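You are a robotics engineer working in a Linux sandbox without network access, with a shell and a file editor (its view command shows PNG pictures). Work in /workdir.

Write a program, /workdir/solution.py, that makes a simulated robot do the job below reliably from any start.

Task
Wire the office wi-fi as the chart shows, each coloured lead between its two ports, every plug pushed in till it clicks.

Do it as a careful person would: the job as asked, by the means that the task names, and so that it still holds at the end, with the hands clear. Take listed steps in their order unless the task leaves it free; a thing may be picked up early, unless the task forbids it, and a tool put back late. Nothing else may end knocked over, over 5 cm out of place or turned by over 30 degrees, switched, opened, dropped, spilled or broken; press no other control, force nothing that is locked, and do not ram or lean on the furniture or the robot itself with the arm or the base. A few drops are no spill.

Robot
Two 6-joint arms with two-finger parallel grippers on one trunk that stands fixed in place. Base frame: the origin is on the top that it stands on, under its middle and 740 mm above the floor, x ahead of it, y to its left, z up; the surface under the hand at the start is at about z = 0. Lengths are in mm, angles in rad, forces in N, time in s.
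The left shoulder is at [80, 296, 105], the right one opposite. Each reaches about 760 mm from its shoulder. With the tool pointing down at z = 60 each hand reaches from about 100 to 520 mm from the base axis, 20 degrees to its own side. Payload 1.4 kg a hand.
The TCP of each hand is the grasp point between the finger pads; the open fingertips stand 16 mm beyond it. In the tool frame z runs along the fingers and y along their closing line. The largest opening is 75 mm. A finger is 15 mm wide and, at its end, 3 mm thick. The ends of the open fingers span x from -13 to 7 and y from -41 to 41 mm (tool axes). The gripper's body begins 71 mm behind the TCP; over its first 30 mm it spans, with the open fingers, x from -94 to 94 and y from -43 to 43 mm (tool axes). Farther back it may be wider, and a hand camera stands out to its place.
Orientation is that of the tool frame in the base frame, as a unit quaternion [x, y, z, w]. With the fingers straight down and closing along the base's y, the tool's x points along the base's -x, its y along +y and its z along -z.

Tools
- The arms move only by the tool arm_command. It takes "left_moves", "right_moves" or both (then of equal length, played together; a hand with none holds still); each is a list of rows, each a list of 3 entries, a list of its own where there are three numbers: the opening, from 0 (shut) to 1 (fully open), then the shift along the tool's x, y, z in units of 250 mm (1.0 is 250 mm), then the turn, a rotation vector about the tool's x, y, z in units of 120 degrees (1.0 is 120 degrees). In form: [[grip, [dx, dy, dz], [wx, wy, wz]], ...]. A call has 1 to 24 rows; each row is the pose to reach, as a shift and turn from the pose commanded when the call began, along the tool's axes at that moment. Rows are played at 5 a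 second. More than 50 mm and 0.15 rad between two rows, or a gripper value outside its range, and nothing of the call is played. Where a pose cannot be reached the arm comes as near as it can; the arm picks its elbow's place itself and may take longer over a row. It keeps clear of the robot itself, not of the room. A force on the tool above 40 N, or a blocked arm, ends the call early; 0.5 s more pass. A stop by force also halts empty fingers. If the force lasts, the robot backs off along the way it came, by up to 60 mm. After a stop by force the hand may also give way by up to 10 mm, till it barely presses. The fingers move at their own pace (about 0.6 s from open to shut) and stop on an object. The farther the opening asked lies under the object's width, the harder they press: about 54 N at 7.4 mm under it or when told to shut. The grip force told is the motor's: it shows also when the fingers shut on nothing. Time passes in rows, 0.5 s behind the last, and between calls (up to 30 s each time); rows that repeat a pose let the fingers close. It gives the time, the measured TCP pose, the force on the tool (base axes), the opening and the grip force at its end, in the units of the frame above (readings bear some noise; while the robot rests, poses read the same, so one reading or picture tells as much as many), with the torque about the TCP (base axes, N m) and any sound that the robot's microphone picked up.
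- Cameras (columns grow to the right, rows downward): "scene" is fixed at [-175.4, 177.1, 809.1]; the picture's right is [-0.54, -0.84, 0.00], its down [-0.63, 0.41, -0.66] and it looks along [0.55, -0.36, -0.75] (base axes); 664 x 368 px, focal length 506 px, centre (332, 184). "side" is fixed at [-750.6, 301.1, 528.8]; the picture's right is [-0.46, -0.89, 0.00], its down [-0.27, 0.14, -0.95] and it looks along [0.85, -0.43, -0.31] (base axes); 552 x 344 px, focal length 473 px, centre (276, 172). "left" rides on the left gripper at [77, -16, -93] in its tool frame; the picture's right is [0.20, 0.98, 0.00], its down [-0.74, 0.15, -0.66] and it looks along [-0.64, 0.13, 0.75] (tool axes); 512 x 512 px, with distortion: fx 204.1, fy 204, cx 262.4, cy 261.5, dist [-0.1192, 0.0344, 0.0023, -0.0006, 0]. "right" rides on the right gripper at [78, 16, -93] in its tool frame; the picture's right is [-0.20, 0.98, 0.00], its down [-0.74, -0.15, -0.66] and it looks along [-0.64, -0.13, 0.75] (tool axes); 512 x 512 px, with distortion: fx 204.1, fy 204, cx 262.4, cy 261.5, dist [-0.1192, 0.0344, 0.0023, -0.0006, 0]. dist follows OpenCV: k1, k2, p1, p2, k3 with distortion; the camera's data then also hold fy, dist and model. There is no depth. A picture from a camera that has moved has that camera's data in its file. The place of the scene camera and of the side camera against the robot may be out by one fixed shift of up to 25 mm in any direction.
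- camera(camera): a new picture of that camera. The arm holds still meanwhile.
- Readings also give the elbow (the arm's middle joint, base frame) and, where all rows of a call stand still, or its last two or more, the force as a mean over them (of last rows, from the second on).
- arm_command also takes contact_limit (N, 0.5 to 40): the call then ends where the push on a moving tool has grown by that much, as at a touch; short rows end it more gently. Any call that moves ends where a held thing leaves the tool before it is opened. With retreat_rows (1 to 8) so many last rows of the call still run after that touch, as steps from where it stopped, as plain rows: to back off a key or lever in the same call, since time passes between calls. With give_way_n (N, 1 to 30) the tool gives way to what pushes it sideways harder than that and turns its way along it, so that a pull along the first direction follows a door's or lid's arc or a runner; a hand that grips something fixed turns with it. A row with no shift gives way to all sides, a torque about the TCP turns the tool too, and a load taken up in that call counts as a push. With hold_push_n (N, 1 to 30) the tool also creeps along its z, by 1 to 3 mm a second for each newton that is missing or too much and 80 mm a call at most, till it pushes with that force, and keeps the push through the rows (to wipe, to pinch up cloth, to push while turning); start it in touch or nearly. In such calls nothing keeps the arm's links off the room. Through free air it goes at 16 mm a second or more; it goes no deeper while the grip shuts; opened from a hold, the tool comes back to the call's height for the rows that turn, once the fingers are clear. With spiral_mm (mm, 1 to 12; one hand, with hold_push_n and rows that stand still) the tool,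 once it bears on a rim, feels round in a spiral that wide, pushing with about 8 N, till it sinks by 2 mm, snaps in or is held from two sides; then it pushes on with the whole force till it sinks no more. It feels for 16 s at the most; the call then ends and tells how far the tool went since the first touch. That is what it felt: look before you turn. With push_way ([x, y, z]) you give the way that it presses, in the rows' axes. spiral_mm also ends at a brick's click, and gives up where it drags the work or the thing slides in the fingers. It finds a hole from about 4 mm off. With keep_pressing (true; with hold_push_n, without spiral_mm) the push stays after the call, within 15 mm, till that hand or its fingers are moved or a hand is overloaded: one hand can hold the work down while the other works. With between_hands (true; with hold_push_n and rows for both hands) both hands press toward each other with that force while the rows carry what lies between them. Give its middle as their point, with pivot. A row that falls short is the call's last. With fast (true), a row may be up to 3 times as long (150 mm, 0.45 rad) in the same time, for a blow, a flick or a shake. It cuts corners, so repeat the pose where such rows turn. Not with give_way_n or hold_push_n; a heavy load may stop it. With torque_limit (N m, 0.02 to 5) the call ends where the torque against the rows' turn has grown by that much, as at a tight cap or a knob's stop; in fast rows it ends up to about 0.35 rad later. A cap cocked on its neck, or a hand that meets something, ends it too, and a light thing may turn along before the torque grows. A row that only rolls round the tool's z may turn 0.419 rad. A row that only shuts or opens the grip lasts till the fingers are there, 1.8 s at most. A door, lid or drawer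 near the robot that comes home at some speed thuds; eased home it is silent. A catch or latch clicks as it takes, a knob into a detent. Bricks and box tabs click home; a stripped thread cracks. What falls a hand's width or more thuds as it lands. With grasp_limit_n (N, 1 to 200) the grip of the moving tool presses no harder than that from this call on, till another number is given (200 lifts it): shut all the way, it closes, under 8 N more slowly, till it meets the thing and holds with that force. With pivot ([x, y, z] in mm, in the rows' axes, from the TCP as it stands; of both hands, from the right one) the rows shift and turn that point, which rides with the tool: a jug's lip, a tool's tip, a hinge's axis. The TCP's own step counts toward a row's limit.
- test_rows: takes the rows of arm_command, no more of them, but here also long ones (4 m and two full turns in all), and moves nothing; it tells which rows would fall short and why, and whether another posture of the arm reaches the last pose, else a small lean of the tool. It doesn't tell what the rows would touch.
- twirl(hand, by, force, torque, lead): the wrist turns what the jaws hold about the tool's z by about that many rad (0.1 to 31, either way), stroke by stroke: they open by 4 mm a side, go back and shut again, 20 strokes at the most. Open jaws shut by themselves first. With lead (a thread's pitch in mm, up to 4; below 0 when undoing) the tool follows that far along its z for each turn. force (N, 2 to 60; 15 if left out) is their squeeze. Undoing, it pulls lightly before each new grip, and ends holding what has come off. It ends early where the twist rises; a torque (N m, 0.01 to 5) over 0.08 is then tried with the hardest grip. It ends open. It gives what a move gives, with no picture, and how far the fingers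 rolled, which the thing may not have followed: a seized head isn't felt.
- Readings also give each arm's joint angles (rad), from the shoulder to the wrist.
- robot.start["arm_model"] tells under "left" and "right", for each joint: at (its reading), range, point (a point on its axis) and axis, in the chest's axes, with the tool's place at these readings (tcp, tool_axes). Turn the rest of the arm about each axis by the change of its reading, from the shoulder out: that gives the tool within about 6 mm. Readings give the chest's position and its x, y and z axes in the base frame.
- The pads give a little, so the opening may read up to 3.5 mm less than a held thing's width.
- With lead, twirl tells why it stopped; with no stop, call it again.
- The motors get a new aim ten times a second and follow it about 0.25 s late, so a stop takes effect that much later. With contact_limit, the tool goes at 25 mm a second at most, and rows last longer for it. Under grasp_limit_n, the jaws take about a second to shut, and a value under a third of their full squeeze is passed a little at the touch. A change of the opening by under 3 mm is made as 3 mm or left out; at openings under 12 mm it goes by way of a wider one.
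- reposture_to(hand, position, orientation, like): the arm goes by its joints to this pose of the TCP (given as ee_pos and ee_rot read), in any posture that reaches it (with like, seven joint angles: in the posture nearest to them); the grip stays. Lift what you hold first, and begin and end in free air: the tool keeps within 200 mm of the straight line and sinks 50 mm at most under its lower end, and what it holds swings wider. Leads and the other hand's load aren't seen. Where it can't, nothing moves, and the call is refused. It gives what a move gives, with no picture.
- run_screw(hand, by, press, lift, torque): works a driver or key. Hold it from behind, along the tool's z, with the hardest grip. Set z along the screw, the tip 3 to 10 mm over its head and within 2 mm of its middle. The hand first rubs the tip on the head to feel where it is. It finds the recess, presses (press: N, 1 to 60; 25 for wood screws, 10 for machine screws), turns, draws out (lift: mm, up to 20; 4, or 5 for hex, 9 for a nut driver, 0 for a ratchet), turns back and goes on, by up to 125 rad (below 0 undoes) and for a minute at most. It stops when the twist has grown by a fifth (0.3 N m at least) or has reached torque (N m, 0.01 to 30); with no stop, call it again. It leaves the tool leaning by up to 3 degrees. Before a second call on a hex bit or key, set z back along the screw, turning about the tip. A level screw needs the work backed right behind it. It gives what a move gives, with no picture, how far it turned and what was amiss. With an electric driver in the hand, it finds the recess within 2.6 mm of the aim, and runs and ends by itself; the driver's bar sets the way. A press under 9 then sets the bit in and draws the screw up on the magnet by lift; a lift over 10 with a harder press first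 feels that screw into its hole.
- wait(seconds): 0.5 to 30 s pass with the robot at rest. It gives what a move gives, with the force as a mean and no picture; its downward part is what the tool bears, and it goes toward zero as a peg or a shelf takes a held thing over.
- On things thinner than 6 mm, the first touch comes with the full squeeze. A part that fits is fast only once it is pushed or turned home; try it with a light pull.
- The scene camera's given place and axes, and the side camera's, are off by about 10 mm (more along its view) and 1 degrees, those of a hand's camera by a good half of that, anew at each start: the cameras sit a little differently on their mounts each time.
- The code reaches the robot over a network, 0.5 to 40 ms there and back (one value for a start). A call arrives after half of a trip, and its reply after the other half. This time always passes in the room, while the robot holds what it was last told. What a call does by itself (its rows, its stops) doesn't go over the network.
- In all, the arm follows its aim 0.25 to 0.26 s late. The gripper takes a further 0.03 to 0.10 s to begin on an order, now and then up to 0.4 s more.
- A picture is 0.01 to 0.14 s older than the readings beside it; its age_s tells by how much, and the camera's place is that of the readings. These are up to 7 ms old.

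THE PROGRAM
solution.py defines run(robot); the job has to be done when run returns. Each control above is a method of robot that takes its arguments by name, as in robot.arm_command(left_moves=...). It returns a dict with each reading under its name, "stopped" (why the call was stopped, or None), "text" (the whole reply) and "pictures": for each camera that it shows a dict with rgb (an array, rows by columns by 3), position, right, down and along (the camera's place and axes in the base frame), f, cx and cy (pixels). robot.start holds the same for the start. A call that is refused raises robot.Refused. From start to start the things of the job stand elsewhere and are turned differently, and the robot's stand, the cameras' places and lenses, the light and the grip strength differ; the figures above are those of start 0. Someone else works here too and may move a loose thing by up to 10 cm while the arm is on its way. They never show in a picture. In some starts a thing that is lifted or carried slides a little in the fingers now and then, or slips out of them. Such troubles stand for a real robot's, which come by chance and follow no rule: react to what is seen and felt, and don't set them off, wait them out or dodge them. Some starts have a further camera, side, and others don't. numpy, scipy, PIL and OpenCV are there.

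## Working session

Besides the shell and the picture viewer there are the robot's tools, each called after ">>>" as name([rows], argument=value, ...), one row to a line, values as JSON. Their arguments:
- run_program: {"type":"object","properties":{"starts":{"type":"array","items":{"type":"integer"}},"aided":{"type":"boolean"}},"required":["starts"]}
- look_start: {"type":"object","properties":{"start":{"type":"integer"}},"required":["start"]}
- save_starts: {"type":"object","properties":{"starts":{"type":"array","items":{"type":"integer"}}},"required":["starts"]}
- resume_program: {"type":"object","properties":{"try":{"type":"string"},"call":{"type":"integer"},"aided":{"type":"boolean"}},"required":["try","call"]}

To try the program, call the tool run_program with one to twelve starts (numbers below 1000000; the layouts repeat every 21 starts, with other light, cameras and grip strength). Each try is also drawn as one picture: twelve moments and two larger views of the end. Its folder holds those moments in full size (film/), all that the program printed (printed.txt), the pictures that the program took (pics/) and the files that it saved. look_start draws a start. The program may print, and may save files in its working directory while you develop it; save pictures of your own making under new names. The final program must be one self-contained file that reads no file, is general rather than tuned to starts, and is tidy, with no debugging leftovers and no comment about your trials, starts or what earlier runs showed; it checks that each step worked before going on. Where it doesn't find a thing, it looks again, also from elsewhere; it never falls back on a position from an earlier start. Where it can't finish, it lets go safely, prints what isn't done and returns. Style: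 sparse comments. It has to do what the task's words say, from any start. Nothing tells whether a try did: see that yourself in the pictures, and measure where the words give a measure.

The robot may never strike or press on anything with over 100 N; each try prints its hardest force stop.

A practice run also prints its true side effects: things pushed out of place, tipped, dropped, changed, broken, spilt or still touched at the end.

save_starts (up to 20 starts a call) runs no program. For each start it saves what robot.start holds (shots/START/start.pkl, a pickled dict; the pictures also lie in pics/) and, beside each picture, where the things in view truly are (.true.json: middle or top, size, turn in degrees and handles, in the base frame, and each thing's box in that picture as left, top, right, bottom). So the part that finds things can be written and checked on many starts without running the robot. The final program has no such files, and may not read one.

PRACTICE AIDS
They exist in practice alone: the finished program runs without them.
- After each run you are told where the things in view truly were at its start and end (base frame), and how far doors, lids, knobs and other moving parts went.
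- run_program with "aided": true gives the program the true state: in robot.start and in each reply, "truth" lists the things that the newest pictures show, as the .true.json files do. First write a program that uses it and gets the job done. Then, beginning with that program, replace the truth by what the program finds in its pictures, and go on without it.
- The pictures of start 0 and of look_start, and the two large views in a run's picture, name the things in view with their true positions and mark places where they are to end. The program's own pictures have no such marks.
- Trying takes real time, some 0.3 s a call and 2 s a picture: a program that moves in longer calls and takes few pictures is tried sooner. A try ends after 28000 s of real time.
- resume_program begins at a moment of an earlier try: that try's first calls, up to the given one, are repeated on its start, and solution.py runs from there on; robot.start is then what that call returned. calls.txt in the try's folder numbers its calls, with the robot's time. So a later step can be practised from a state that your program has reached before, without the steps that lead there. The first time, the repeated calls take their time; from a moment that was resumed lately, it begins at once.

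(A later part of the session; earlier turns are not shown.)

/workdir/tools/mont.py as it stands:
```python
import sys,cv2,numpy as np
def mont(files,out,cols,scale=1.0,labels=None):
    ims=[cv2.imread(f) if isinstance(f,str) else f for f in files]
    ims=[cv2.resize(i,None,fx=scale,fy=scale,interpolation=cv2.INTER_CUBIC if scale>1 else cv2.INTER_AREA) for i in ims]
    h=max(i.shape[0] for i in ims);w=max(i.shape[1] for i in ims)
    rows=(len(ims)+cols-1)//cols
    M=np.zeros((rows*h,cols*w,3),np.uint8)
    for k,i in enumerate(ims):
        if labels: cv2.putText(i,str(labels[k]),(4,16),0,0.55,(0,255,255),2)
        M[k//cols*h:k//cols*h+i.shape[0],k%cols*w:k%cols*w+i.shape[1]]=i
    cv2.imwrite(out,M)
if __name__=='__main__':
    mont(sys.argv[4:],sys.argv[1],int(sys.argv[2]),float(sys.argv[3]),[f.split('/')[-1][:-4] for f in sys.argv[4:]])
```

```bash
cd /workdir/tools; cat vw.py; cat lib.py; ls ../runs/019_start75; ls ../runs/019_start75/film; grep -n -E "STEP|SETBACK|SEATED|found|confirm|option|spot|barred|view " ../runs/019_start75/notes.txt | sed -n 1,70p | cut -c1-170
```

```text
from lib import *
# vw.py RUN i,j,k [crop]
LOG,cal,V=loadrun(sys.argv[1]); ids=[int(a) for a in sys.argv[2].split(',')]
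ims=[]
for i in ids:
    im=bright(V[i])
    if len(sys.argv)>3:
        y0,y1,x0,x1,k=map(float,sys.argv[3].split(',')); im=cv2.resize(im[int(y0):int(y1),int(x0):int(x1)],None,fx=k,fy=k,interpolation=cv2.INTER_CUBIC)
    cv2.putText(im,str(i),(5,18),0,0.6,(255,255,255),2); ims.append(im)
n=min(len(ids),max(1,1560//ims[0].shape[1]))
while len(ims)%n: ims.append(ims[0]*0)
cv2.imwrite('/workdir/view/a.png',np.vstack([np.hstack(ims[k:k+n]) for k in range(0,len(ims),n)]))
import sys,pickle,time,os
sys.path.insert(0,'/workdir/tools')
from mont import mont
for n in sorted(os.listdir('/workdir/src')):
    if n[1]=='_' and n[0]<'w' and n.endswith('.py'): exec(compile(open('/workdir/src/'+n).read(),n,'exec'))
np.set_printoptions(suppress=True,precision=2,linewidth=200)
U=np.array([1,1,1,57.3,57.3,57.3])
def rpose(r): return frame(Rotation.from_quat(r['right_ee_rot']).as_matrix(),r['right_ee_pos'])
def note(*a):
    if os.environ.get('V'): print(*a)
VERBOSE=False
def overlay(v,colour,pose,half=40,k=4,img=None,C=None,more=()):
    lens=v.lens; C=v.C if C is None else C
    S=SHAPES[colour]; c=lens.project(pose[:3,3],C); o=np.round(c).astype(int)-half
    im=(np.clip(v.rgb/200,0,1)**.7*255).astype(np.uint8) if img is None else np.dstack([np.uint8(img*255)]*3)
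    im=np.pad(im,((200,200),(200,200),(0,0)))[max(o[1]+200,0):,max(o[0]+200,0):][:2*half,:2*half]
    im=cv2.resize(im,None,fx=k,fy=k,interpolation=cv2.INTER_CUBIC)[...,::-1].copy()
    for pose,col in [(pose,(255,0,255))][:more is not None]+[(m,(255,255,0)) for m in more or ()]:
        for P in (S.body,S.boot,S.nose): cv2.polylines(im,[np.int32(((lens.outline(apply(pose,P),C)-o+.5)*k-.5)*16)],True,col,1,cv2.LINE_AA,4)
    return im
def bright(v): return (np.clip(v.rgb/200,0,1)**.7*255).astype(np.uint8)[...,::-1].copy()
class Views:
    def __init__(s,vs,lens,cal): s.vs,s.lens,s.cal=vs,lens,cal
    def __len__(s): return len(s.vs)
    def __getitem__(s,i):
        d=s.vs[i]; v=View.__new__(View); v.__dict__=dict(d); v.lens=s.lens; v.maps={}
        v.rgb=(cv2.imdecode(d['png'],1) if 'png' in d else d['rgb']).astype(np.float32); v.grey=v.rgb.mean(2)
        v.mount=d.get('mount',s.cal.mount); v.hand=hand_mask(s.lens,v.mount,v.width)
        v.hidden=np.unpackbits(d['hidden']).reshape(512,512) if 'hidden' in d else v.hand
        return v
def loadrun(run):
    import json,glob
    run=glob.glob(f'/workdir/runs/{run}')[0]
    LOG,cd,vs,extra=pickle.load(open(f'{run}/log.pkl','rb'))
    j=json.load(open(sorted(glob.glob(f'{run}/pics/*_right.json'))[0])); j['rgb']=np.zeros((512,512,3)); lens=Lens(j)
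    cal=Calibration.__new__(Calibration); cal.__dict__=cd; ch=Chain.__new__(Chain); ch.__dict__=cd['chain']; cal.chain=ch; cal.lens=lens; cal.decals=make_decals()
    return LOG,cal,Views(vs,lens,cal)
def fakehand(cal):
    arm=Arm.__new__(Arm); arm.chain=cal.chain; arm.q=cal.chain.zero; arm.slack=np.zeros(6); arm.pose=arm.aim=cal.chain.fk(arm.q); arm.width=arm.opening=60
    return Hand(arm,cal)
def euler(T): return Rotation.from_matrix(T[:3,:3]).as_euler('ZYX',degrees=True)
def true_plug(v,colour,P):
    """nearest true plug: desk centre, yaw, tilt, raw"""
    best=None
    for t in v.truth or []:
        if t['name']==colour+' plug':
            c=apply(v.base,t['centre']); d=norm(c[:2]-P[:2,3])
            if best is None or d<best[0]: best=(d,c,t)
    return best
calls.txt
film
film.png
log.pkl
notes.txt
pics
printed.txt
solution.py
00_0s.png
01_32s.png
02_57s.png
03_81s.png
04_110s.png
05_140s.png
06_165s.png
07_208s.png
08_262s.png
09_330s.png
10_396s.png
11_489s.png
8:[12] spots {'yellow': [array([-32.23, -46.36]), array([-53.08, -78.2 ])], 'red': [array([-112.57, -180.22]), array([ -97.3 , -143.54])], 'blue': [array([ 77.88, -25.69]
10:[12] STEP red
13:[14]     view 5 marks 6 tool [-138.46 -156.08   73.88   92.71    0.15   -0.14] res [-0.24  0.49 -0.19]
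14:[14]   found red near [-104.93 -161.88] [array([-112.55, -180.01,    7.52,  -20.54]), array([ -98.08, -143.99,    5.8 ,  -17.55])]
17:[16]     view 6 marks 13 tool [ -56.37 -128.     73.81   93.04   19.73   -0.13] res [ 0.05 -0.06 -0.11]
18:[16]   confirm 0.02 [-112.31 -179.18    5.33] [-21.15   2.54   7.35]
19:[16]   confirm 0.03 [ -97.93 -144.01    5.5 ] [-18.26   6.94   3.35]
20:[16]   option [ -97.93 -144.01    5.5 ] -18 power unit 12 V OUT 0.2 cord 7 (True, (-2, 33, 16, 0), 35, 0)
22:[16]   option [-112.31 -179.18    5.33] -21 power unit 12 V OUT 0.3 cord 7 (True, (-2, 33, 24, 0), 39, 0)
25:[18]     view 7 marks 6 tool [-109.97 -142.88   51.08   -2.31   32.58    0.13] res [-0.36  0.14  0.03]
31:[22]     view 8 marks 4 tool [-109.29 -144.04   18.03   -4.39   32.92    0.18] res [-0.39  0.04 -0.12]
38:[26]     view 9 marks 0 tool [-309.88  -40.07   46.26   89.43   32.46   45.07] res [ 0.35 -0.13 -0.54]
46:[28]   SEATED red power unit 12 V OUT True
47:[29]     view 10 marks 0 tool [-308.37  -24.94   48.03   89.34   32.42   44.03] res [ 0.64 -0.12 -0.57]
51:[32] STEP yellow
54:[34]     view 11 marks 8 tool [-76.09 -50.1   74.25  80.9    0.41  -0.2 ] res [-0.08  0.31 -0.28]
55:[34]   found yellow near [-42.66 -62.28] [array([-30.64, -44.99,   4.78, -30.37]), array([-52.42, -77.62,   6.91, -33.24])]
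58:[36]     view 12 marks 9 tool [ 13.03 -39.1   72.01  80.4   19.66  -0.3 ] res [ 0.04 -0.12 -0.12]
59:[36]   confirm 0.01 [-31.05 -46.14   6.45] [-31.51   3.54   3.07]
60:[36]   confirm 0.02 [-51.55 -77.63   5.45] [-33.25   0.27   3.72]
61:[36]   option [-31.05 -46.14   6.45] -32 fibre modem LAN 0.4 cord 7 (False, (0, 0, 0, 0), 28, 0)
62:[36]   option [-51.55 -77.63   5.45] -33 fibre modem LAN 0.24 cord 7 (True, (-2, 29, 16, 0), 35, 0)
65:[38]     view 13 marks 1 tool [-32.3  -45.73  54.27 -31.26  -0.26   0.46] res [ 0.37 -0.41  0.13]
71:[42]     view 14 marks 1 tool [-32.5  -46.82  18.06 -32.52  -0.24   0.3 ] res [ 0.2  -0.61  0.03]
72:[42]   spot [ -0.99 -91.4 ] yaw 36 swing -84 rests -12 cost 0.62
79:[47] STEP yellow
82:[49]     view 15 marks 5 tool [-52.62 -70.15  74.33  76.33   0.2   -0.19] res [ 0.28  0.06 -0.06]
83:[49]   found yellow near [-26.27 -84.51] [array([ -1.75, -89.85,   7.15, -12.98]), array([-30.19, -76.79,   5.53,   6.22])]
86:[51]     view 16 marks 11 tool [ 42.48 -64.79  76.31  74.96  19.77  -0.07] res [-0.15  0.02  0.01]
87:[51]   confirm 0.04 [ -0.57 -89.53   6.  ] [-10.7    6.04   5.  ]
88:[51]   confirm 0.08 [-30.15 -77.14   6.36] [ 5.74 -2.09  0.87]
89:[51]   option [-30.15 -77.14   6.36] 6 fibre modem LAN 0.21 cord 7 (True, (-2, 33, -16, 0), 35, 0)
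90:[51]   option [ -0.57 -89.53   6.  ] -11 fibre modem LAN 0.51 cord 7 (False, (0, 0, 180, 0), 22, -2)
93:[53]     view 17 marks 4 tool [-40.43 -75.71  52.91 -10.46  32.6    0.59] res [-0.1  -0.02 -0.27]
98:[56]     view 18 marks 3 tool [-40.7  -75.23  19.77  -9.66  32.93   0.49] res [ 0.08 -0.   -0.1 ]
103:[59]     view 19 marks 9 tool [-199.31  -51.49   47.5    89.91   31.15   -0.05] res [ 0.05 -0.24 -0.14]
113:[63]   SEATED yellow fibre modem LAN True
114:[64]     view 20 marks 9 tool [-200.49  -27.08   52.91   88.57   33.68   -0.1 ] res [-0.21 -0.02  0.11]
118:[67] STEP yellow
121:[69]     view 21 marks 6 tool [-31.23 -80.22  74.32  86.92   0.17  -0.27] res [ 0.32  0.26 -0.12]
122:[69]   found yellow near [ -0.57 -89.53] [array([-189.93,    9.67,    5.65,  -15.52]), array([-177.48,   -0.38,    6.39,  -50.05])]
125:[71]     view 22 marks 6 tool [-216.98    3.86  118.07  103.45   19.64   -0.01] res [-0.06  0.38 -0.04]
128:[73]     view 23 marks 8 tool [-125.     23.96  120.84  103.12   20.08   -0.35] res [0.13 0.17 0.01]
129:[73]   confirm 0.09 [-170.31   -7.71   14.58] [-4.12 33.39  0.4 ]
130:[73]   confirm 0.18 [-167.79   -6.59   11.13] [-20.76  13.26   1.07]
131:[73]   confirm 0.37 [-172.91   -5.56    8.82] [-21.88  26.89   0.78]
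132:[73]   confirm 0.51 [-183.04   -2.09    5.82] [-20.41   3.91   0.99]
133:[73]   option [-170.31   -7.71   14.58] -4 router WAN inf cord 0 None
134:[73] SETBACK the plug lies out of reach
140:[78]     view 24 marks 11 tool [ 54.48 -26.25  96.23  76.79   0.27   0.12] res [ 0.4   0.03 -0.05]
143:[78] STEP red
146:[80]     view 25 marks 4 tool [-144.26 -172.98   76.24   94.89   -0.3     0.02] res [ 0.3  -0.24 -0.04]
147:[80]   found red near [-112.31 -179.18] [array([-218.5 , -185.79,    6.99,   -9.91])]
150:[82]     view 26 marks 7 tool [-256.89 -155.35   74.17  107.86    9.67    0.26] res [ 0.01 -0.01 -0.15]
153:[84]     view 27 marks 9 tool [-179.71 -125.82   75.1   108.04    9.89   -0.12] res [-0.25  0.2   0.03]
154:[84]   confirm 0.01 [-218.14 -185.97    7.46] [-11.34   5.06  -1.38]
156:[84]   barred [-217.85 -188.07   18.4   168.66    0.      0.  ] the hand would meet the robot's body
158:[84]   option [-218.14 -185.97    7.46] -11 router 12 V IN 0.55 cord 6 (False, (19, 0, 180, 0), 28, 0)
162:[86]     view 28 marks 1 tool [-199.34 -189.68   50.18  167.82    0.01    0.07] res [-0.15  0.34 -0.38]
167:[89]     view 29 marks 1 tool [-197.46 -190.28   18.74  168.49    4.54   -0.23] res [-0.41  0.51 -0.08]
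169:[89]   spot [-113.2  -110.85] yaw 9 swing -85 rests 9 cost 0.37
178:[95] STEP red
181:[97]     view 30 marks 7 tool [-143.55 -106.26   75.25   94.05    0.16    0.04] res [0.26 0.03 0.08]
182:[97]   found red near [-113.2  -110.85] [array([-124.78, -114.22,    6.46,   11.31])]
185:[99]     view 31 marks 9 tool [-74.37 -65.29  73.24  96.45   9.77  -0.38] res [-0.38  0.05 -0.  ]
186:[99]   confirm 0.02 [-125.37 -115.13    8.13] [15.92 17.21  7.81]
187:[99]   option [-125.37 -115.13    8.13] 16 router 12 V IN 0.4 cord 7 (False, (0, 0, 180, 0), 28, 0)
190:[101]     view 32 marks 3 tool [-123.95 -115.01   50.89 -164.73    0.24   -0.21] res [-0.32  0.27  0.08]
196:[105]     view 33 marks 1 tool [-122.34 -115.21   19.79 -163.76   11.77   -0.31] res [-0.34  0.19  0.05]
197:[105]   spot [ -65.57 -115.33] yaw 12 swing -72 rests 12 cost 0.22
```

```bash
cd /workdir/tools; python3 vw.py 019_start75 15,19,20,21,22,23
```

```text
(no output)
```

View /workdir/view/a.png

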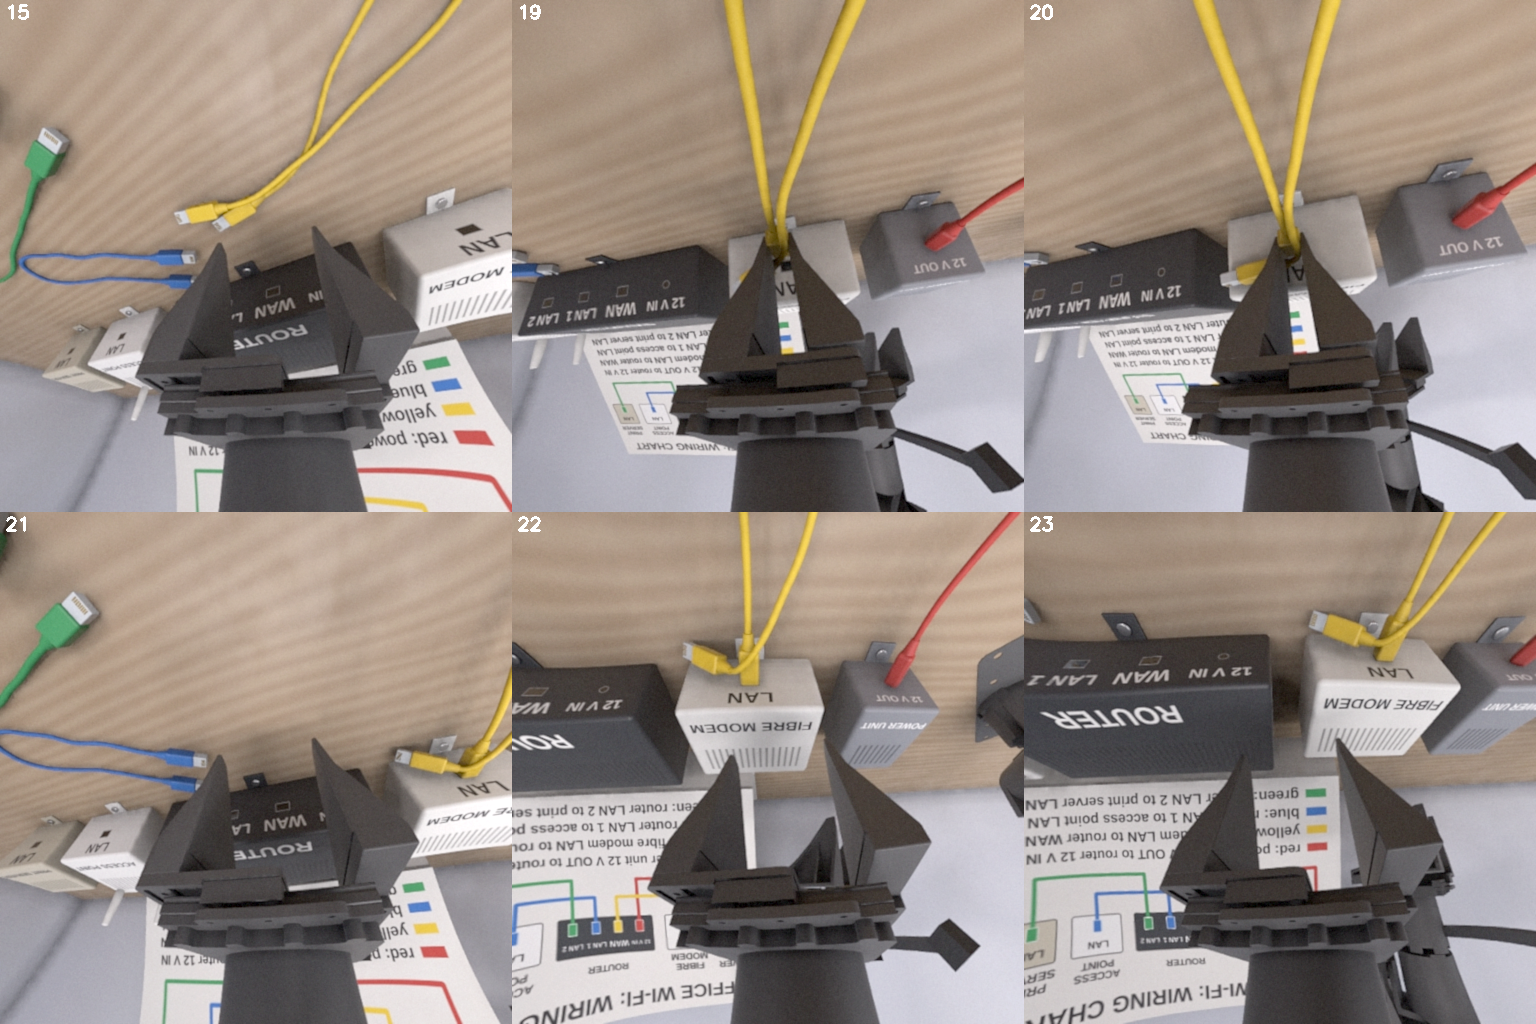

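```bash
cd /workdir/tools; grep -n -E "STEP|SETBACK|found|confirm|option|barred|view " ../runs/019_start75/notes.txt | sed -n '/STEP yellow/,$p' | tail -62 | head -40 | cut -c1-170; python3 vw.py 019_start75 81,82,83
```

```text
371:[200]     view 60 marks 1 tool [140.53 -62.21  17.95 148.97  32.91  -0.24] res [ 0.12  0.15 -0.15]
376:[203]     view 61 marks 7 tool [ 25.52 -44.09  51.84  89.99  32.97  -0.18] res [-0.7   0.06  0.17]
385:[206]     view 62 marks 6 tool [ 27.03 -24.33  50.33  89.94  32.63   0.17] res [ 0.13 -0.43 -0.21]
389:[209] STEP green
392:[211]     view 63 marks 0 tool [  62.91 -209.16   73.19   83.85    0.06    0.21] res [ 0.01  0.27 -0.12]
393:[211]   found green near [  96.09 -223.32] [array([  68.93, -235.96,    4.54, -178.84])]
396:[213]     view 64 marks 4 tool [ 112.65 -187.57   73.2   100.81    9.52    0.05] res [-0.16 -0.2   0.04]
397:[213]   confirm 0.03 [  69.05 -236.56    6.12] [-177.33   -0.4    -7.56]
398:[213]   option [  69.05 -236.56    6.12] -177 router LAN 2 0.4 cord 7 (False, (0, 0, 180, 0), 28, 0)
401:[215]     view 65 marks 0 tool [  68.51 -234.31   51.45    3.25   -0.17    0.43] res [ 0.18 -0.18 -0.02]
408:[220]     view 66 marks 1 tool [  68.21 -237.11   16.91    3.11   -0.27    0.2 ] res [ 0.15  0.03 -0.06]
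417:[226] STEP green
420:[228]     view 67 marks 3 tool [  -4.35 -133.29   75.25   76.85   -0.02    0.05] res [0.14 0.16 0.09]
421:[228]   found green near [  24.52 -146.84] [array([  25.9 , -145.7 ,    5.15,  159.38])]
427:[232]     view 68 marks 6 tool [  91.36 -118.46   75.15   77.47    9.89   -0.23] res [ 0.31  0.21 -0.03]
428:[232]   confirm 0.02 [  26.43 -146.3     6.6 ] [161.56   1.12  -6.86]
429:[232]   option [  26.43 -146.3     6.6 ] 162 router LAN 2 0.0 cord 7 (True, (-2, 33, 0, 0), 28, 0)
432:[234]     view 69 marks 5 tool [  36.98 -148.93   51.95  161.56   32.62    0.04] res [0.08 0.2  0.07]
438:[238]     view 70 marks 4 tool [  36.79 -149.96   17.94  161.9    32.8    -0.05] res [-0.13  0.27 -0.25]
443:[241]     view 71 marks 6 tool [ 79.01 -43.59  49.73  90.2   32.73   0.17] res [-0.6  -0.07 -0.09]
453:[246]     view 72 marks 6 tool [ 79.78 -43.46  52.09  90.04  32.7   -0.05] res [-0.03 -0.28 -0.1 ]
462:[249]     view 73 marks 5 tool [ 80.81 -25.02  50.21  89.95  32.91   0.76] res [ 0.49 -0.47 -0.56]
470:[254]     view 74 marks 2 tool [-235.54 -147.47   86.32  164.45   -0.02   -0.36] res [-0.16  0.47 -0.21]
474:[256]     view 75 marks 4 tool [-278.24 -155.93   75.17  111.61    9.79    0.12] res [-0.01  0.07 -0.14]
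483:[258]     view 76 marks 3 tool [-336.97   -2.95  119.46   89.77   20.33    0.59] res [-0.22  0.04 -0.03]
488:[260]     view 77 marks 5 tool [-224.25    7.67  120.57  103.2    10.19   -0.25] res [-0.04  0.04 -0.07]
493:[262]     view 78 marks 6 tool [  9.34  10.2  120.82  84.76  10.42  -0.43] res [-0.4  -0.03 -0.12]
504:[264]     view 79 marks 2 tool [259.11 -37.65  95.15  50.21  32.29   0.21] res [-0.4   0.16  0.44]
509:[266]     view 80 marks 1 tool [361.66 -70.94  78.68  54.2   32.19  -0.5 ] res [-0.25 -0.23  0.04]
512:[266] STEP yellow
515:[268]     view 81 marks 7 tool [-196.99  -33.64   98.03  101.8    10.21    0.46] res [-0.48 -0.07  0.12]
516:[268]   found yellow near [-170.31   -7.71] [array([-158.88,   -6.02,    5.09,    8.36])]
519:[270]     view 82 marks 7 tool [-97.66  10.29 116.1   99.79  19.25  -0.1 ] res [-0.17  0.29  0.18]
520:[270]   confirm 0.03 [-159.71   -9.64    9.87] [15.57 18.43 -0.18]
521:[270]   option [-159.71   -9.64    9.87] 16 router WAN inf cord 1 None
522:[270] SETBACK the plug lies out of reach
528:[275]     view 83 marks 7 tool [ 36.76 -40.17  75.29  76.83  20.31  -0.41] res [-0.23  0.14 -0.06]
534:[277]     view 84 marks 2 tool [-236.08 -149.41   86.28  164.33    0.27    0.2 ] res [-0.17  0.11 -0.17]
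538:[279]     view 85 marks 4 tool [-277.76 -156.56   74.51  111.72    9.57    0.16] res [-0.05 -0.05  0.01]
547:[281]     view 86 marks 3 tool [-337.55   -3.32  121.42   90.09   20.21    0.18] res [-0.38  0.15  0.08]
```

View /workdir/view/a.png

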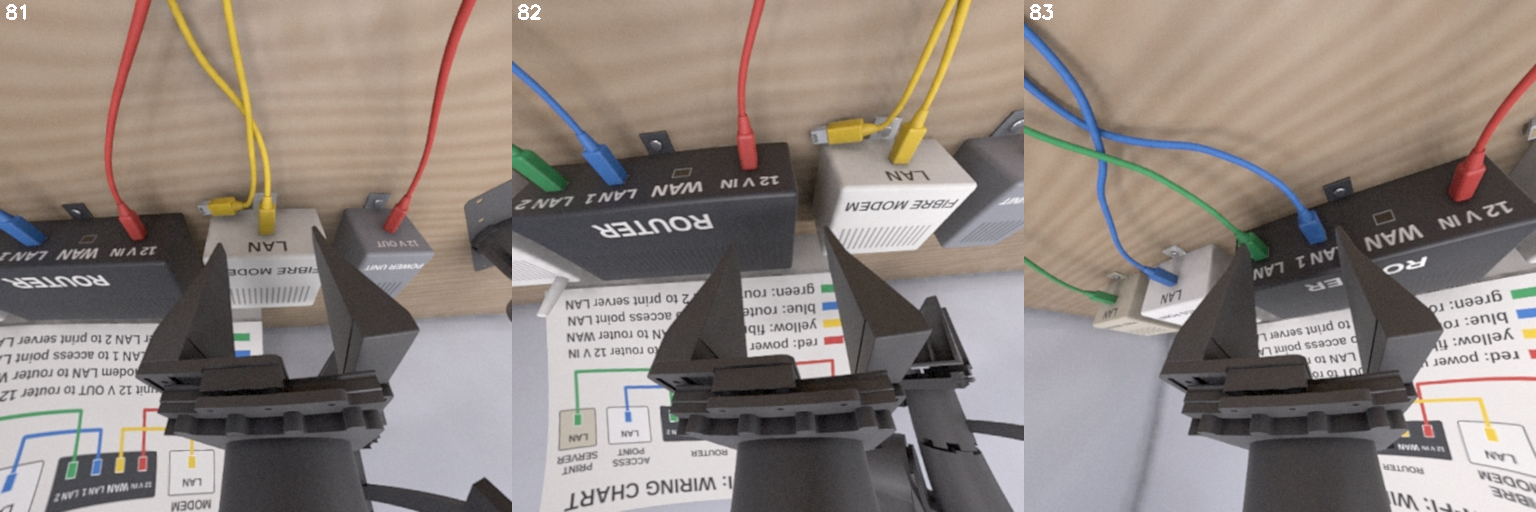

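View /workdir/runs/019_start75/film/11_489s.png

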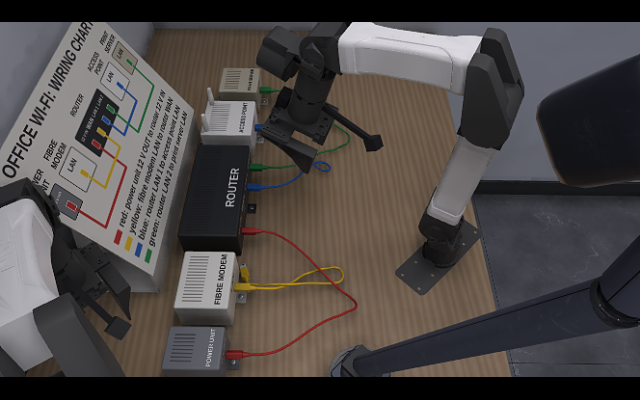

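```bash
cd /workdir/tools; grep -n -E "STEP|SETBACK|SEATED|gripped|slip|captured|pressed|tip " ../runs/019_start77/notes.txt | sed -n 1,75p | cut -c1-190
```

```text
10:[12] STEP red
34:[21]   gripped [-10.4   -0.    12.47   0.    29.03  -0.  ] asked [-10.58   1.21  12.7   -8.    29.     0.  ] width 11.0
41:[25]       tip [ 0.76 -8.05 -2.39] ang [-0.28  0.02 -0.07] trim [0. 0. 0.]
43:[26]   slip -1.0 6.0 edges 1.38
45:[27]       tip [  0.31 -16.04   0.09] ang [-0.01 -0.14  0.01] trim [-0.06  1.47  1.52]
46:[27] SETBACK the plug did not go home
57:[33] STEP red
81:[43]   gripped [-10.47  -0.    12.8   -0.    29.28   0.  ] asked [-10.66   0.    12.7   -0.    29.     0.  ] width 10.8
87:[46]       tip [ 0.13 -7.67 -1.6 ] ang [-0.13  0.01 -0.19] trim [0. 0. 0.]
89:[47]   slip -0.5 5.0 edges 1.46
91:[48]       tip [ 2.31  2.63 -3.36] ang [-0.29  0.23 -0.13] trim [0.16 0.42 0.63]
92:[48]   captured red power unit 12 V OUT try 0
94:[49]       tip [ 0.46  2.86 -2.92] ang [-0.63  0.7  -0.28] trim [0.16 0.42 0.63]
95:[49]   pressed 24 (0, 0)
97:[50]       tip [ 0.06 11.07 -3.15] ang [-2.49  1.05 -0.79] trim [0.16 0.42 0.63]
98:[50]   pressed 26 (0, 3.5)
99:[50]   SEATED red power unit 12 V OUT True
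104:[54] STEP yellow
124:[63]   gripped [-11.51   0.    12.51  -0.    32.9    0.  ] asked [-11.63   0.    12.43  -0.    33.     0.  ] width 12.8
129:[66]       tip [ 0.03 -7.01 -0.67] ang [0.08 0.04 0.12] trim [0. 0. 0.]
131:[67]   slip -3.0 17.0 edges 1.41
133:[68]       tip [ -0.34 -16.12  -0.03] ang [ 0.18 -0.15  0.37] trim [0.15 0.14 0.29]
134:[68] SETBACK the plug did not go home
143:[74] STEP yellow
162:[83]   gripped [-11.86   0.    11.65  -0.    33.14  -0.  ] asked [-11.63   0.    12.43  -0.    33.     0.  ] width 12.8
167:[86]       tip [ 0.65 -6.98 -1.1 ] ang [ 0.08  0.06 -0.01] trim [0. 0. 0.]
169:[87]   slip -3.75 15.0 edges 1.41
171:[88]       tip [ -0.9  -15.91  -0.24] ang [0.13 0.12 0.12] trim [-0.17  0.68  1.12]
172:[88] SETBACK the plug did not go home
181:[94] STEP yellow
200:[103]   gripped [-10.63   0.    12.53  -0.    33.32  -0.  ] asked [-11.63   0.    12.43  -0.    33.     0.  ] width 12.8
205:[106]       tip [ 0.52 -7.16 -1.47] ang [-0.24  0.1  -0.03] trim [0. 0. 0.]
207:[107]   slip -3.25 16.0 edges 1.35
209:[108]       tip [ -0.24 -14.39  -0.07] ang [-0.06 -0.06  0.15] trim [0.18 0.39 1.34]
210:[108] SETBACK the plug did not go home
220:[113] STEP yellow
242:[122]   gripped [-11.48  -0.    13.48   0.    33.06   0.  ] asked [-11.63   0.    12.43  -0.    33.     0.  ] width 12.8
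249:[126]       tip [ 0.87 -7.23 -0.11] ang [ 0.06  0.05 -0.12] trim [0. 0. 0.]
251:[127]   slip 2.0 1.0 edges 1.16
253:[128]       tip [ 1.29  3.1  -2.71] ang [-0.01  0.8  -0.17] trim [-0.18  0.9  -0.1 ]
254:[128]   captured yellow fibre modem LAN try 0
256:[129]       tip [ 0.23  8.17 -2.21] ang [-0.56 -0.23 -0.11] trim [-0.18  0.9  -0.1 ]
257:[129]   pressed 24 (0, 0)
260:[131]       tip [ 0.   12.   -3.23] ang [-0.22  3.25 -0.45] trim [-0.18  0.9  -0.1 ]
261:[131]   pressed 26 (0, 3.5)
262:[131]   SEATED yellow fibre modem LAN True
267:[135] STEP yellow
298:[148]   gripped [ 23.09   0.    13.26   0.   -14.74  -0.  ] asked [ 22.62   2.    13.52  -0.   -15.     0.  ] width 12.6
311:[156] STEP yellow
328:[165]   gripped [-11.4    0.    12.51   0.    33.07  -0.  ] asked [-11.63   0.    12.43  -0.    33.     0.  ] width 12.8
333:[168]       tip [-0.44 -7.31 -1.65] ang [0.   0.04 0.2 ] trim [0. 0. 0.]
335:[169]   slip -0.5 3.0 edges 1.97
337:[170]       tip [-1.46  2.88 -1.43] ang [0.14 0.34 0.16] trim [ 0.63 -0.15  1.08]
338:[170]   captured yellow router WAN try 0
340:[171]       tip [-0.63 11.41  0.09] ang [ 0.34 -0.94  0.3 ] trim [ 0.63 -0.15  1.08]
341:[171]   pressed 24 (0, 0)
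342:[171]   SEATED yellow router WAN True
347:[175] STEP red
371:[186]   gripped [-11.88   0.    13.05  -0.    38.66  -0.  ] asked [-12.35   2.97  11.99 -16.    38.     0.  ] width 10.8
377:[189]       tip [ 0.96 -7.71 -1.64] ang [-0.34  0.2  -0.17] trim [0. 0. 0.]
379:[190]   slip -1.25 10.0 edges 1.67
381:[191]       tip [ -0.31 -16.26   0.96] ang [-0.33 -0.16 -0.17] trim [0.27 0.71 1.1 ]
382:[191] SETBACK the plug did not go home
393:[197] STEP red
415:[207]   gripped [-11.55   0.    10.81   0.    33.35  -0.  ] asked [-11.63   0.    12.43  -0.    33.     0.  ] width 10.8
420:[210]       tip [-0.44 -7.63 -1.22] ang [ 0.02  0.16 -0.09] trim [0. 0. 0.]
422:[211]   slip -3.0 14.0 edges 1.67
424:[212]       tip [ -0.86 -16.83   0.2 ] ang [-0.01 -0.07 -0.17] trim [0.96 0.04 0.7 ]
425:[212] SETBACK the plug did not go home
438:[221] STEP red
465:[234] SETBACK the fingers met something on their way down
469:[237] STEP red
501:[254]   gripped [-12.9    0.    12.02  -0.    38.28  -0.  ] asked [-12.77   0.    11.99  -0.    38.     0.  ] width 10.8
509:[259]       tip [  1.43 -13.87  -5.42] ang [-0.34  1.44 -0.64] trim [0. 0. 0.]
511:[260]   slip 0.5 1.0 edges 0.34
```

```bash
cd /workdir/tools; python3 vw.py 019_start77 19,20,24,25,29,30,34,35 170,330,190,350,2.4; grep -n -E "STEP|SETBACK|SEATED|gripped|slip|captured|pressed|INSPECT|standing|pop|view |spot|option" ../runs/019_start69/notes.txt | sed -n '/view 58 /,$p' | cut -c1-170 | head -80
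```

```text
362:[195]     view 58 marks 2 tool [ 142.92 -171.13   76.54   90.24    0.14    0.34] res [ 0.14  0.11 -0.26]
366:[197]     view 59 marks 4 tool [ 273.1  -238.98   77.66   86.29    9.77   -0.27] res [-0.05  0.11 -0.23]
369:[199]     view 60 marks 4 tool [ 193.43 -233.56   75.45   86.44    9.9     0.12] res [-0.16  0.03 -0.06]
372:[199]   option [ 213.76 -269.78    3.85] -101 router LAN 2 0.2 cord 7 (True, (-2, 33, 16, 0), 35, 0)
373:[199]   option [346.27  11.89   5.26] 83 router LAN 2 1.04 cord 7 (False, (np.float64(-89.0), 20, 0, 0), 22, 0)
377:[202]     view 61 marks 0 tool [ 212.61 -258.53   53.23  -85.45   33.14   -0.07] res [ 0.22 -0.29  0.11]
382:[205]   gripped [-11.45   0.    11.38  -0.    33.03   0.  ] asked [-11.26  -2.65  12.43  16.    33.     0.  ] width 12.7
383:[206]     view 62 marks 0 tool [ 213.2  -258.91   17.54  -85.55   33.09   -0.03] res [ 0.3  -0.28  0.15]
394:[213]     view 63 marks 5 tool [ 81.25 -44.19  48.49  89.41  33.05  -0.93] res [ 0.81 -0.13 -0.16]
395:[213]   slip 2.25 -7.0 edges 1.79
406:[219]     view 64 marks 5 tool [ 79.68 -42.34  47.68  89.65  26.13  -1.23] res [ 1.01 -0.14 -0.24]
407:[219]   slip -0.25 0.0 edges 1.78
424:[228]     view 65 marks 5 tool [ 78.72 -42.21  47.56  89.59  26.39  -1.22] res [ 0.75 -0.2  -0.35]
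425:[228]   slip -0.5 0.0 edges 1.85
442:[236] SETBACK the plug did not go home
443:[236]   spot [ 317.99 -255.46] yaw -63 swing -74 rests -63 cost 0.69
445:[237]         arm 22 t 423.3 w 12.7 heard: pop
455:[246]     view 66 marks 4 tool [-240.77  -36.05   78.56   75.13   10.18    0.23] res [-0.01 -0.26 -0.38]
456:[246]   standing out red 1 0.01
457:[246]   INSPECT power unit 12 V OUT 1 True
460:[248]     view 67 marks 6 tool [-128.65  -32.54   95.79   71.87   31.65   -0.03] res [-0.5   0.18 -0.08]
461:[248]   standing out yellow -1 0.02
462:[248]   INSPECT fibre modem LAN -1 True
465:[250]     view 68 marks 8 tool [ -5.43 -22.96  91.94  81.11  31.83  -0.39] res [-0.04  0.06 -0.19]
466:[250]   standing out red 1 0.05
467:[250]   INSPECT router 12 V IN 1 True
468:[250]   standing out yellow 2 0.04
469:[250]   INSPECT router WAN 2 True
472:[252]     view 69 marks 7 tool [ 99.2  -22.24  93.71  79.23  32.27  -0.31] res [-0.33  0.18 -0.16]
473:[252]   standing out blue -1 0.13
474:[252]   INSPECT router LAN 1 -1 True
477:[254]     view 70 marks 2 tool [274.44 -42.78  95.85  45.04  20.2    0.05] res [-0.23  0.24 -0.37]
478:[254]   standing out blue 6 0.87
481:[256]     view 71 marks 1 tool [235.75 -62.96  72.6   -0.07  31.66  -0.32] res [0.13 0.08 0.03]
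482:[256]   standing out blue -1 0.96
483:[256]   INSPECT access point LAN inf True
486:[258]     view 72 marks 1 tool [357.74 -78.28  78.47  50.36  32.46  -0.25] res [ 0.58 -0.23 -0.24]
487:[258]   standing out green 1 0.01
488:[258]   INSPECT print server LAN 1 True
489:[258] STEP green
492:[260]     view 73 marks 2 tool [ 292.52 -245.86   72.87   85.83    0.11    0.52] res [-0.04  0.25 -0.35]
496:[262]     view 74 marks 1 tool [ 326.31 -239.96   74.4    26.59   31.57   -0.47] res [-0.1   0.13 -0.02]
499:[262]   option [ 317.17 -254.1     5.56] -45 router LAN 2 0.01 cord 7 (True, (-2, 33, 0, 0), 28, 0)
502:[264]     view 75 marks 0 tool [ 309.94 -247.1    53.69  -45.55   33.11    0.16] res [ 0.37 -0.23 -0.03]
507:[267]   gripped [-11.1   0.   10.6  -0.   33.4   0. ] asked [-11.63   0.    12.43  -0.    33.     0.  ] width 12.9
508:[268]     view 76 marks 0 tool [ 311.1  -246.03   17.43  -44.2    28.53    0.24] res [ 0.4  -0.25  0.02]
513:[271]     view 77 marks 6 tool [ 80.34 -43.38  46.91  90.05  33.36   0.02] res [ 0.03  0.09 -0.07]
514:[271]   slip -0.75 -2.0 edges 1.97
517:[272]   captured green router LAN 2 try 0
520:[273]   pressed 24 (0, 0)
521:[273]   SEATED green router LAN 2 True
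522:[274]     view 78 marks 4 tool [ 80.67 -23.86  49.15  90.24  32.78   0.05] res [ 0.5  -0.3  -0.18]
529:[279]     view 79 marks 1 tool [-256.21 -117.44   85.88  164.4     0.07   -0.4 ] res [-0.31  0.03 -0.02]
533:[281]     view 80 marks 3 tool [-291.31 -124.22   71.65  113.37    9.52    0.18] res [-0.2  -0.14 -0.42]
542:[283]     view 81 marks 2 tool [-326.54    2.02  120.46   75.44   19.95    0.12] res [-0.17  0.2  -0.33]
543:[283]   standing out red 0 0.01
544:[283]   INSPECT power unit 12 V OUT 0 True
547:[285]     view 82 marks 4 tool [-218.01    7.32  117.67  101.57    9.88   -0.43] res [-0.11 -0.11  0.24]
548:[285]   standing out yellow 1 0.02
549:[285]   INSPECT fibre modem LAN 1 True
552:[287]     view 83 marks 8 tool [ -6.5  -20.6   89.97  81.12  31.82  -0.27] res [-0.22 -0.01  0.08]
553:[287]   standing out red 1 0.04
554:[287]   INSPECT router 12 V IN 1 True
555:[287]   standing out yellow 2 0.03
556:[287]   INSPECT router WAN 2 True
559:[289]     view 84 marks 7 tool [ 99.91 -22.6   94.95  79.11  31.99  -0.46] res [ 0.03  0.29 -0.17]
560:[289]   standing out blue -1 0.13
561:[289]   INSPECT router LAN 1 -1 True
562:[289]   standing out green -1 0.1
563:[289]   INSPECT router LAN 2 -1 True
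566:[291]     view 85 marks 3 tool [274.95 -42.59  95.71  45.22  20.07   0.05] res [ 0.54  0.43 -0.07]
567:[291]   standing out blue 8 0.85
568:[291]   INSPECT access point LAN inf False
571:[293]     view 86 marks 3 tool [330.39 -54.39  75.61  80.46  32.09   0.03] res [0.16 0.08 0.25]
572:[293]   standing out green 1 0.01
573:[293]   INSPECT print server LAN 1 True
574:[293] STEP blue
577:[295]     view 87 marks 1 tool [220.21 -97.45  71.97  59.97   0.11   0.3 ] res [ 0.09  0.36 -0.33]
581:[297]     view 88 marks 5 tool [ -2.68 -60.62  75.81  79.16   0.16   0.17] res [ 0.25  0.7  -0.08]
585:[299]     view 89 marks 1 tool [ 135.31 -203.45   72.84   85.41   -0.24    0.28] res [ 0.38  0.18 -0.44]
```

View /workdir/view/a.png

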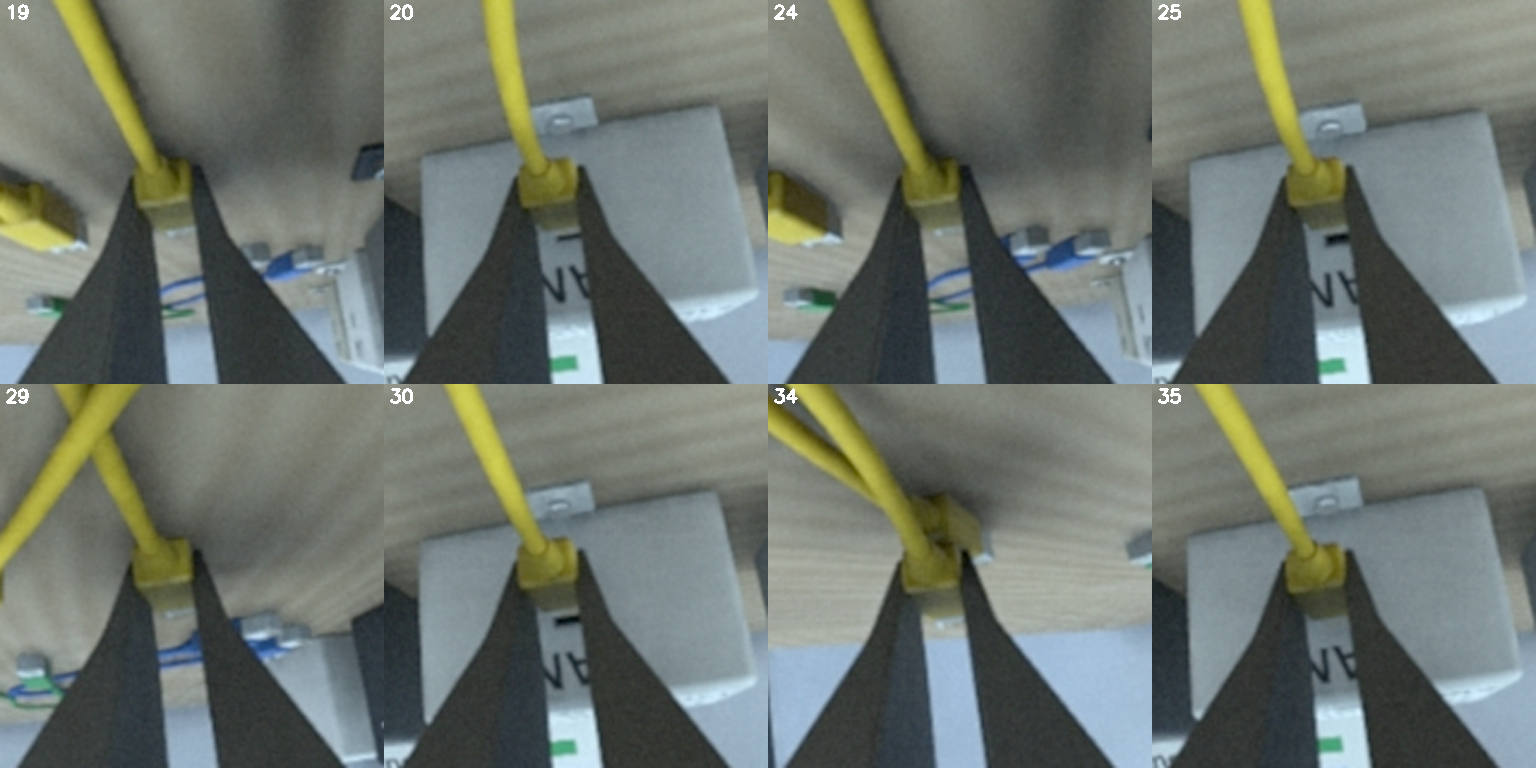

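```bash
cd /workdir/tools; ls; grep -l held_slip *.py; grep -h "slip " ../runs/01[6-9]*/notes.txt | awk '{p=$4; if(p<0)p=-p; b=int(p/3)*3; h[b]++} END{for(k in h) print k,h[k]}' | sort -n; for f in ../runs/01[4-9]*/notes.txt; do echo -n "$(basename $(dirname $f)) "; grep -h "slip " $f | awk '{p=$4; if(p<0)p=-p; if(p>=7 && $6>1) printf "(%s %s %s) ", $3,$4,$6}'; echo; done | awk 'NF>1'
```

```text
aims.py
build.sh
bx.py
com.py
cross.py
e1.py
e2.py
e3.py
e4.py
e5.py
e6.py
e7.py
ed.py
edge_try.py
ev.sh
fin.py
fing.py
inhand.py
ins.py
ins2.py
lay.py
lib.py
miss.py
mont.py
ms.py
ms2.py
nt.sh
ortho.py
ortho2.py
ortho3.py
ortho4.py
pu.py
sfm.py
sm.py
sur.py
t1.py
t10.py
t11.py
t12.py
t2.py
t3.py
t4.py
t5.py
t6.py
t7.py
t8.py
t9.py
t_acq.py
t_cal.py
t_desk.py
t_model.py
t_model2.py
t_plug.py
tipb.py
tr.py
vw.py
zh.py
zp.py
tipb.py
0 244
3 44
6 8
9 5
12 2
15 5
18 1
014_start6 (-1.75 -12.0 1.64) (2.0 -16.0 1.74) 
015_start38 (-0.5 -12.0 1.61) (2.0 9.0 1.65) 
017_start42 (2.0 -7.0 1.72) 
017_start46 (-1.5 -8.0 1.69) 
017_start52 (-0.75 -14.0 1.6) (-1.5 -15.0 1.46) (-1.25 -9.0 1.92) 
018_start61 (0.25 -7.0 1.45) 
018_start63 (0.5 9.0 1.51) 
018_start67 (-1.5 16.0 1.31) 
019_start68 (1.25 -10.0 1.82) 
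019_start69 (2.25 -7.0 1.79) 
019_start73 (-2.25 -20.0 1.2) 
019_start77 (-3.0 17.0 1.41) (-3.75 15.0 1.41) (-3.25 16.0 1.35) (-1.25 10.0 1.67) (-3.0 14.0 1.67) 
```

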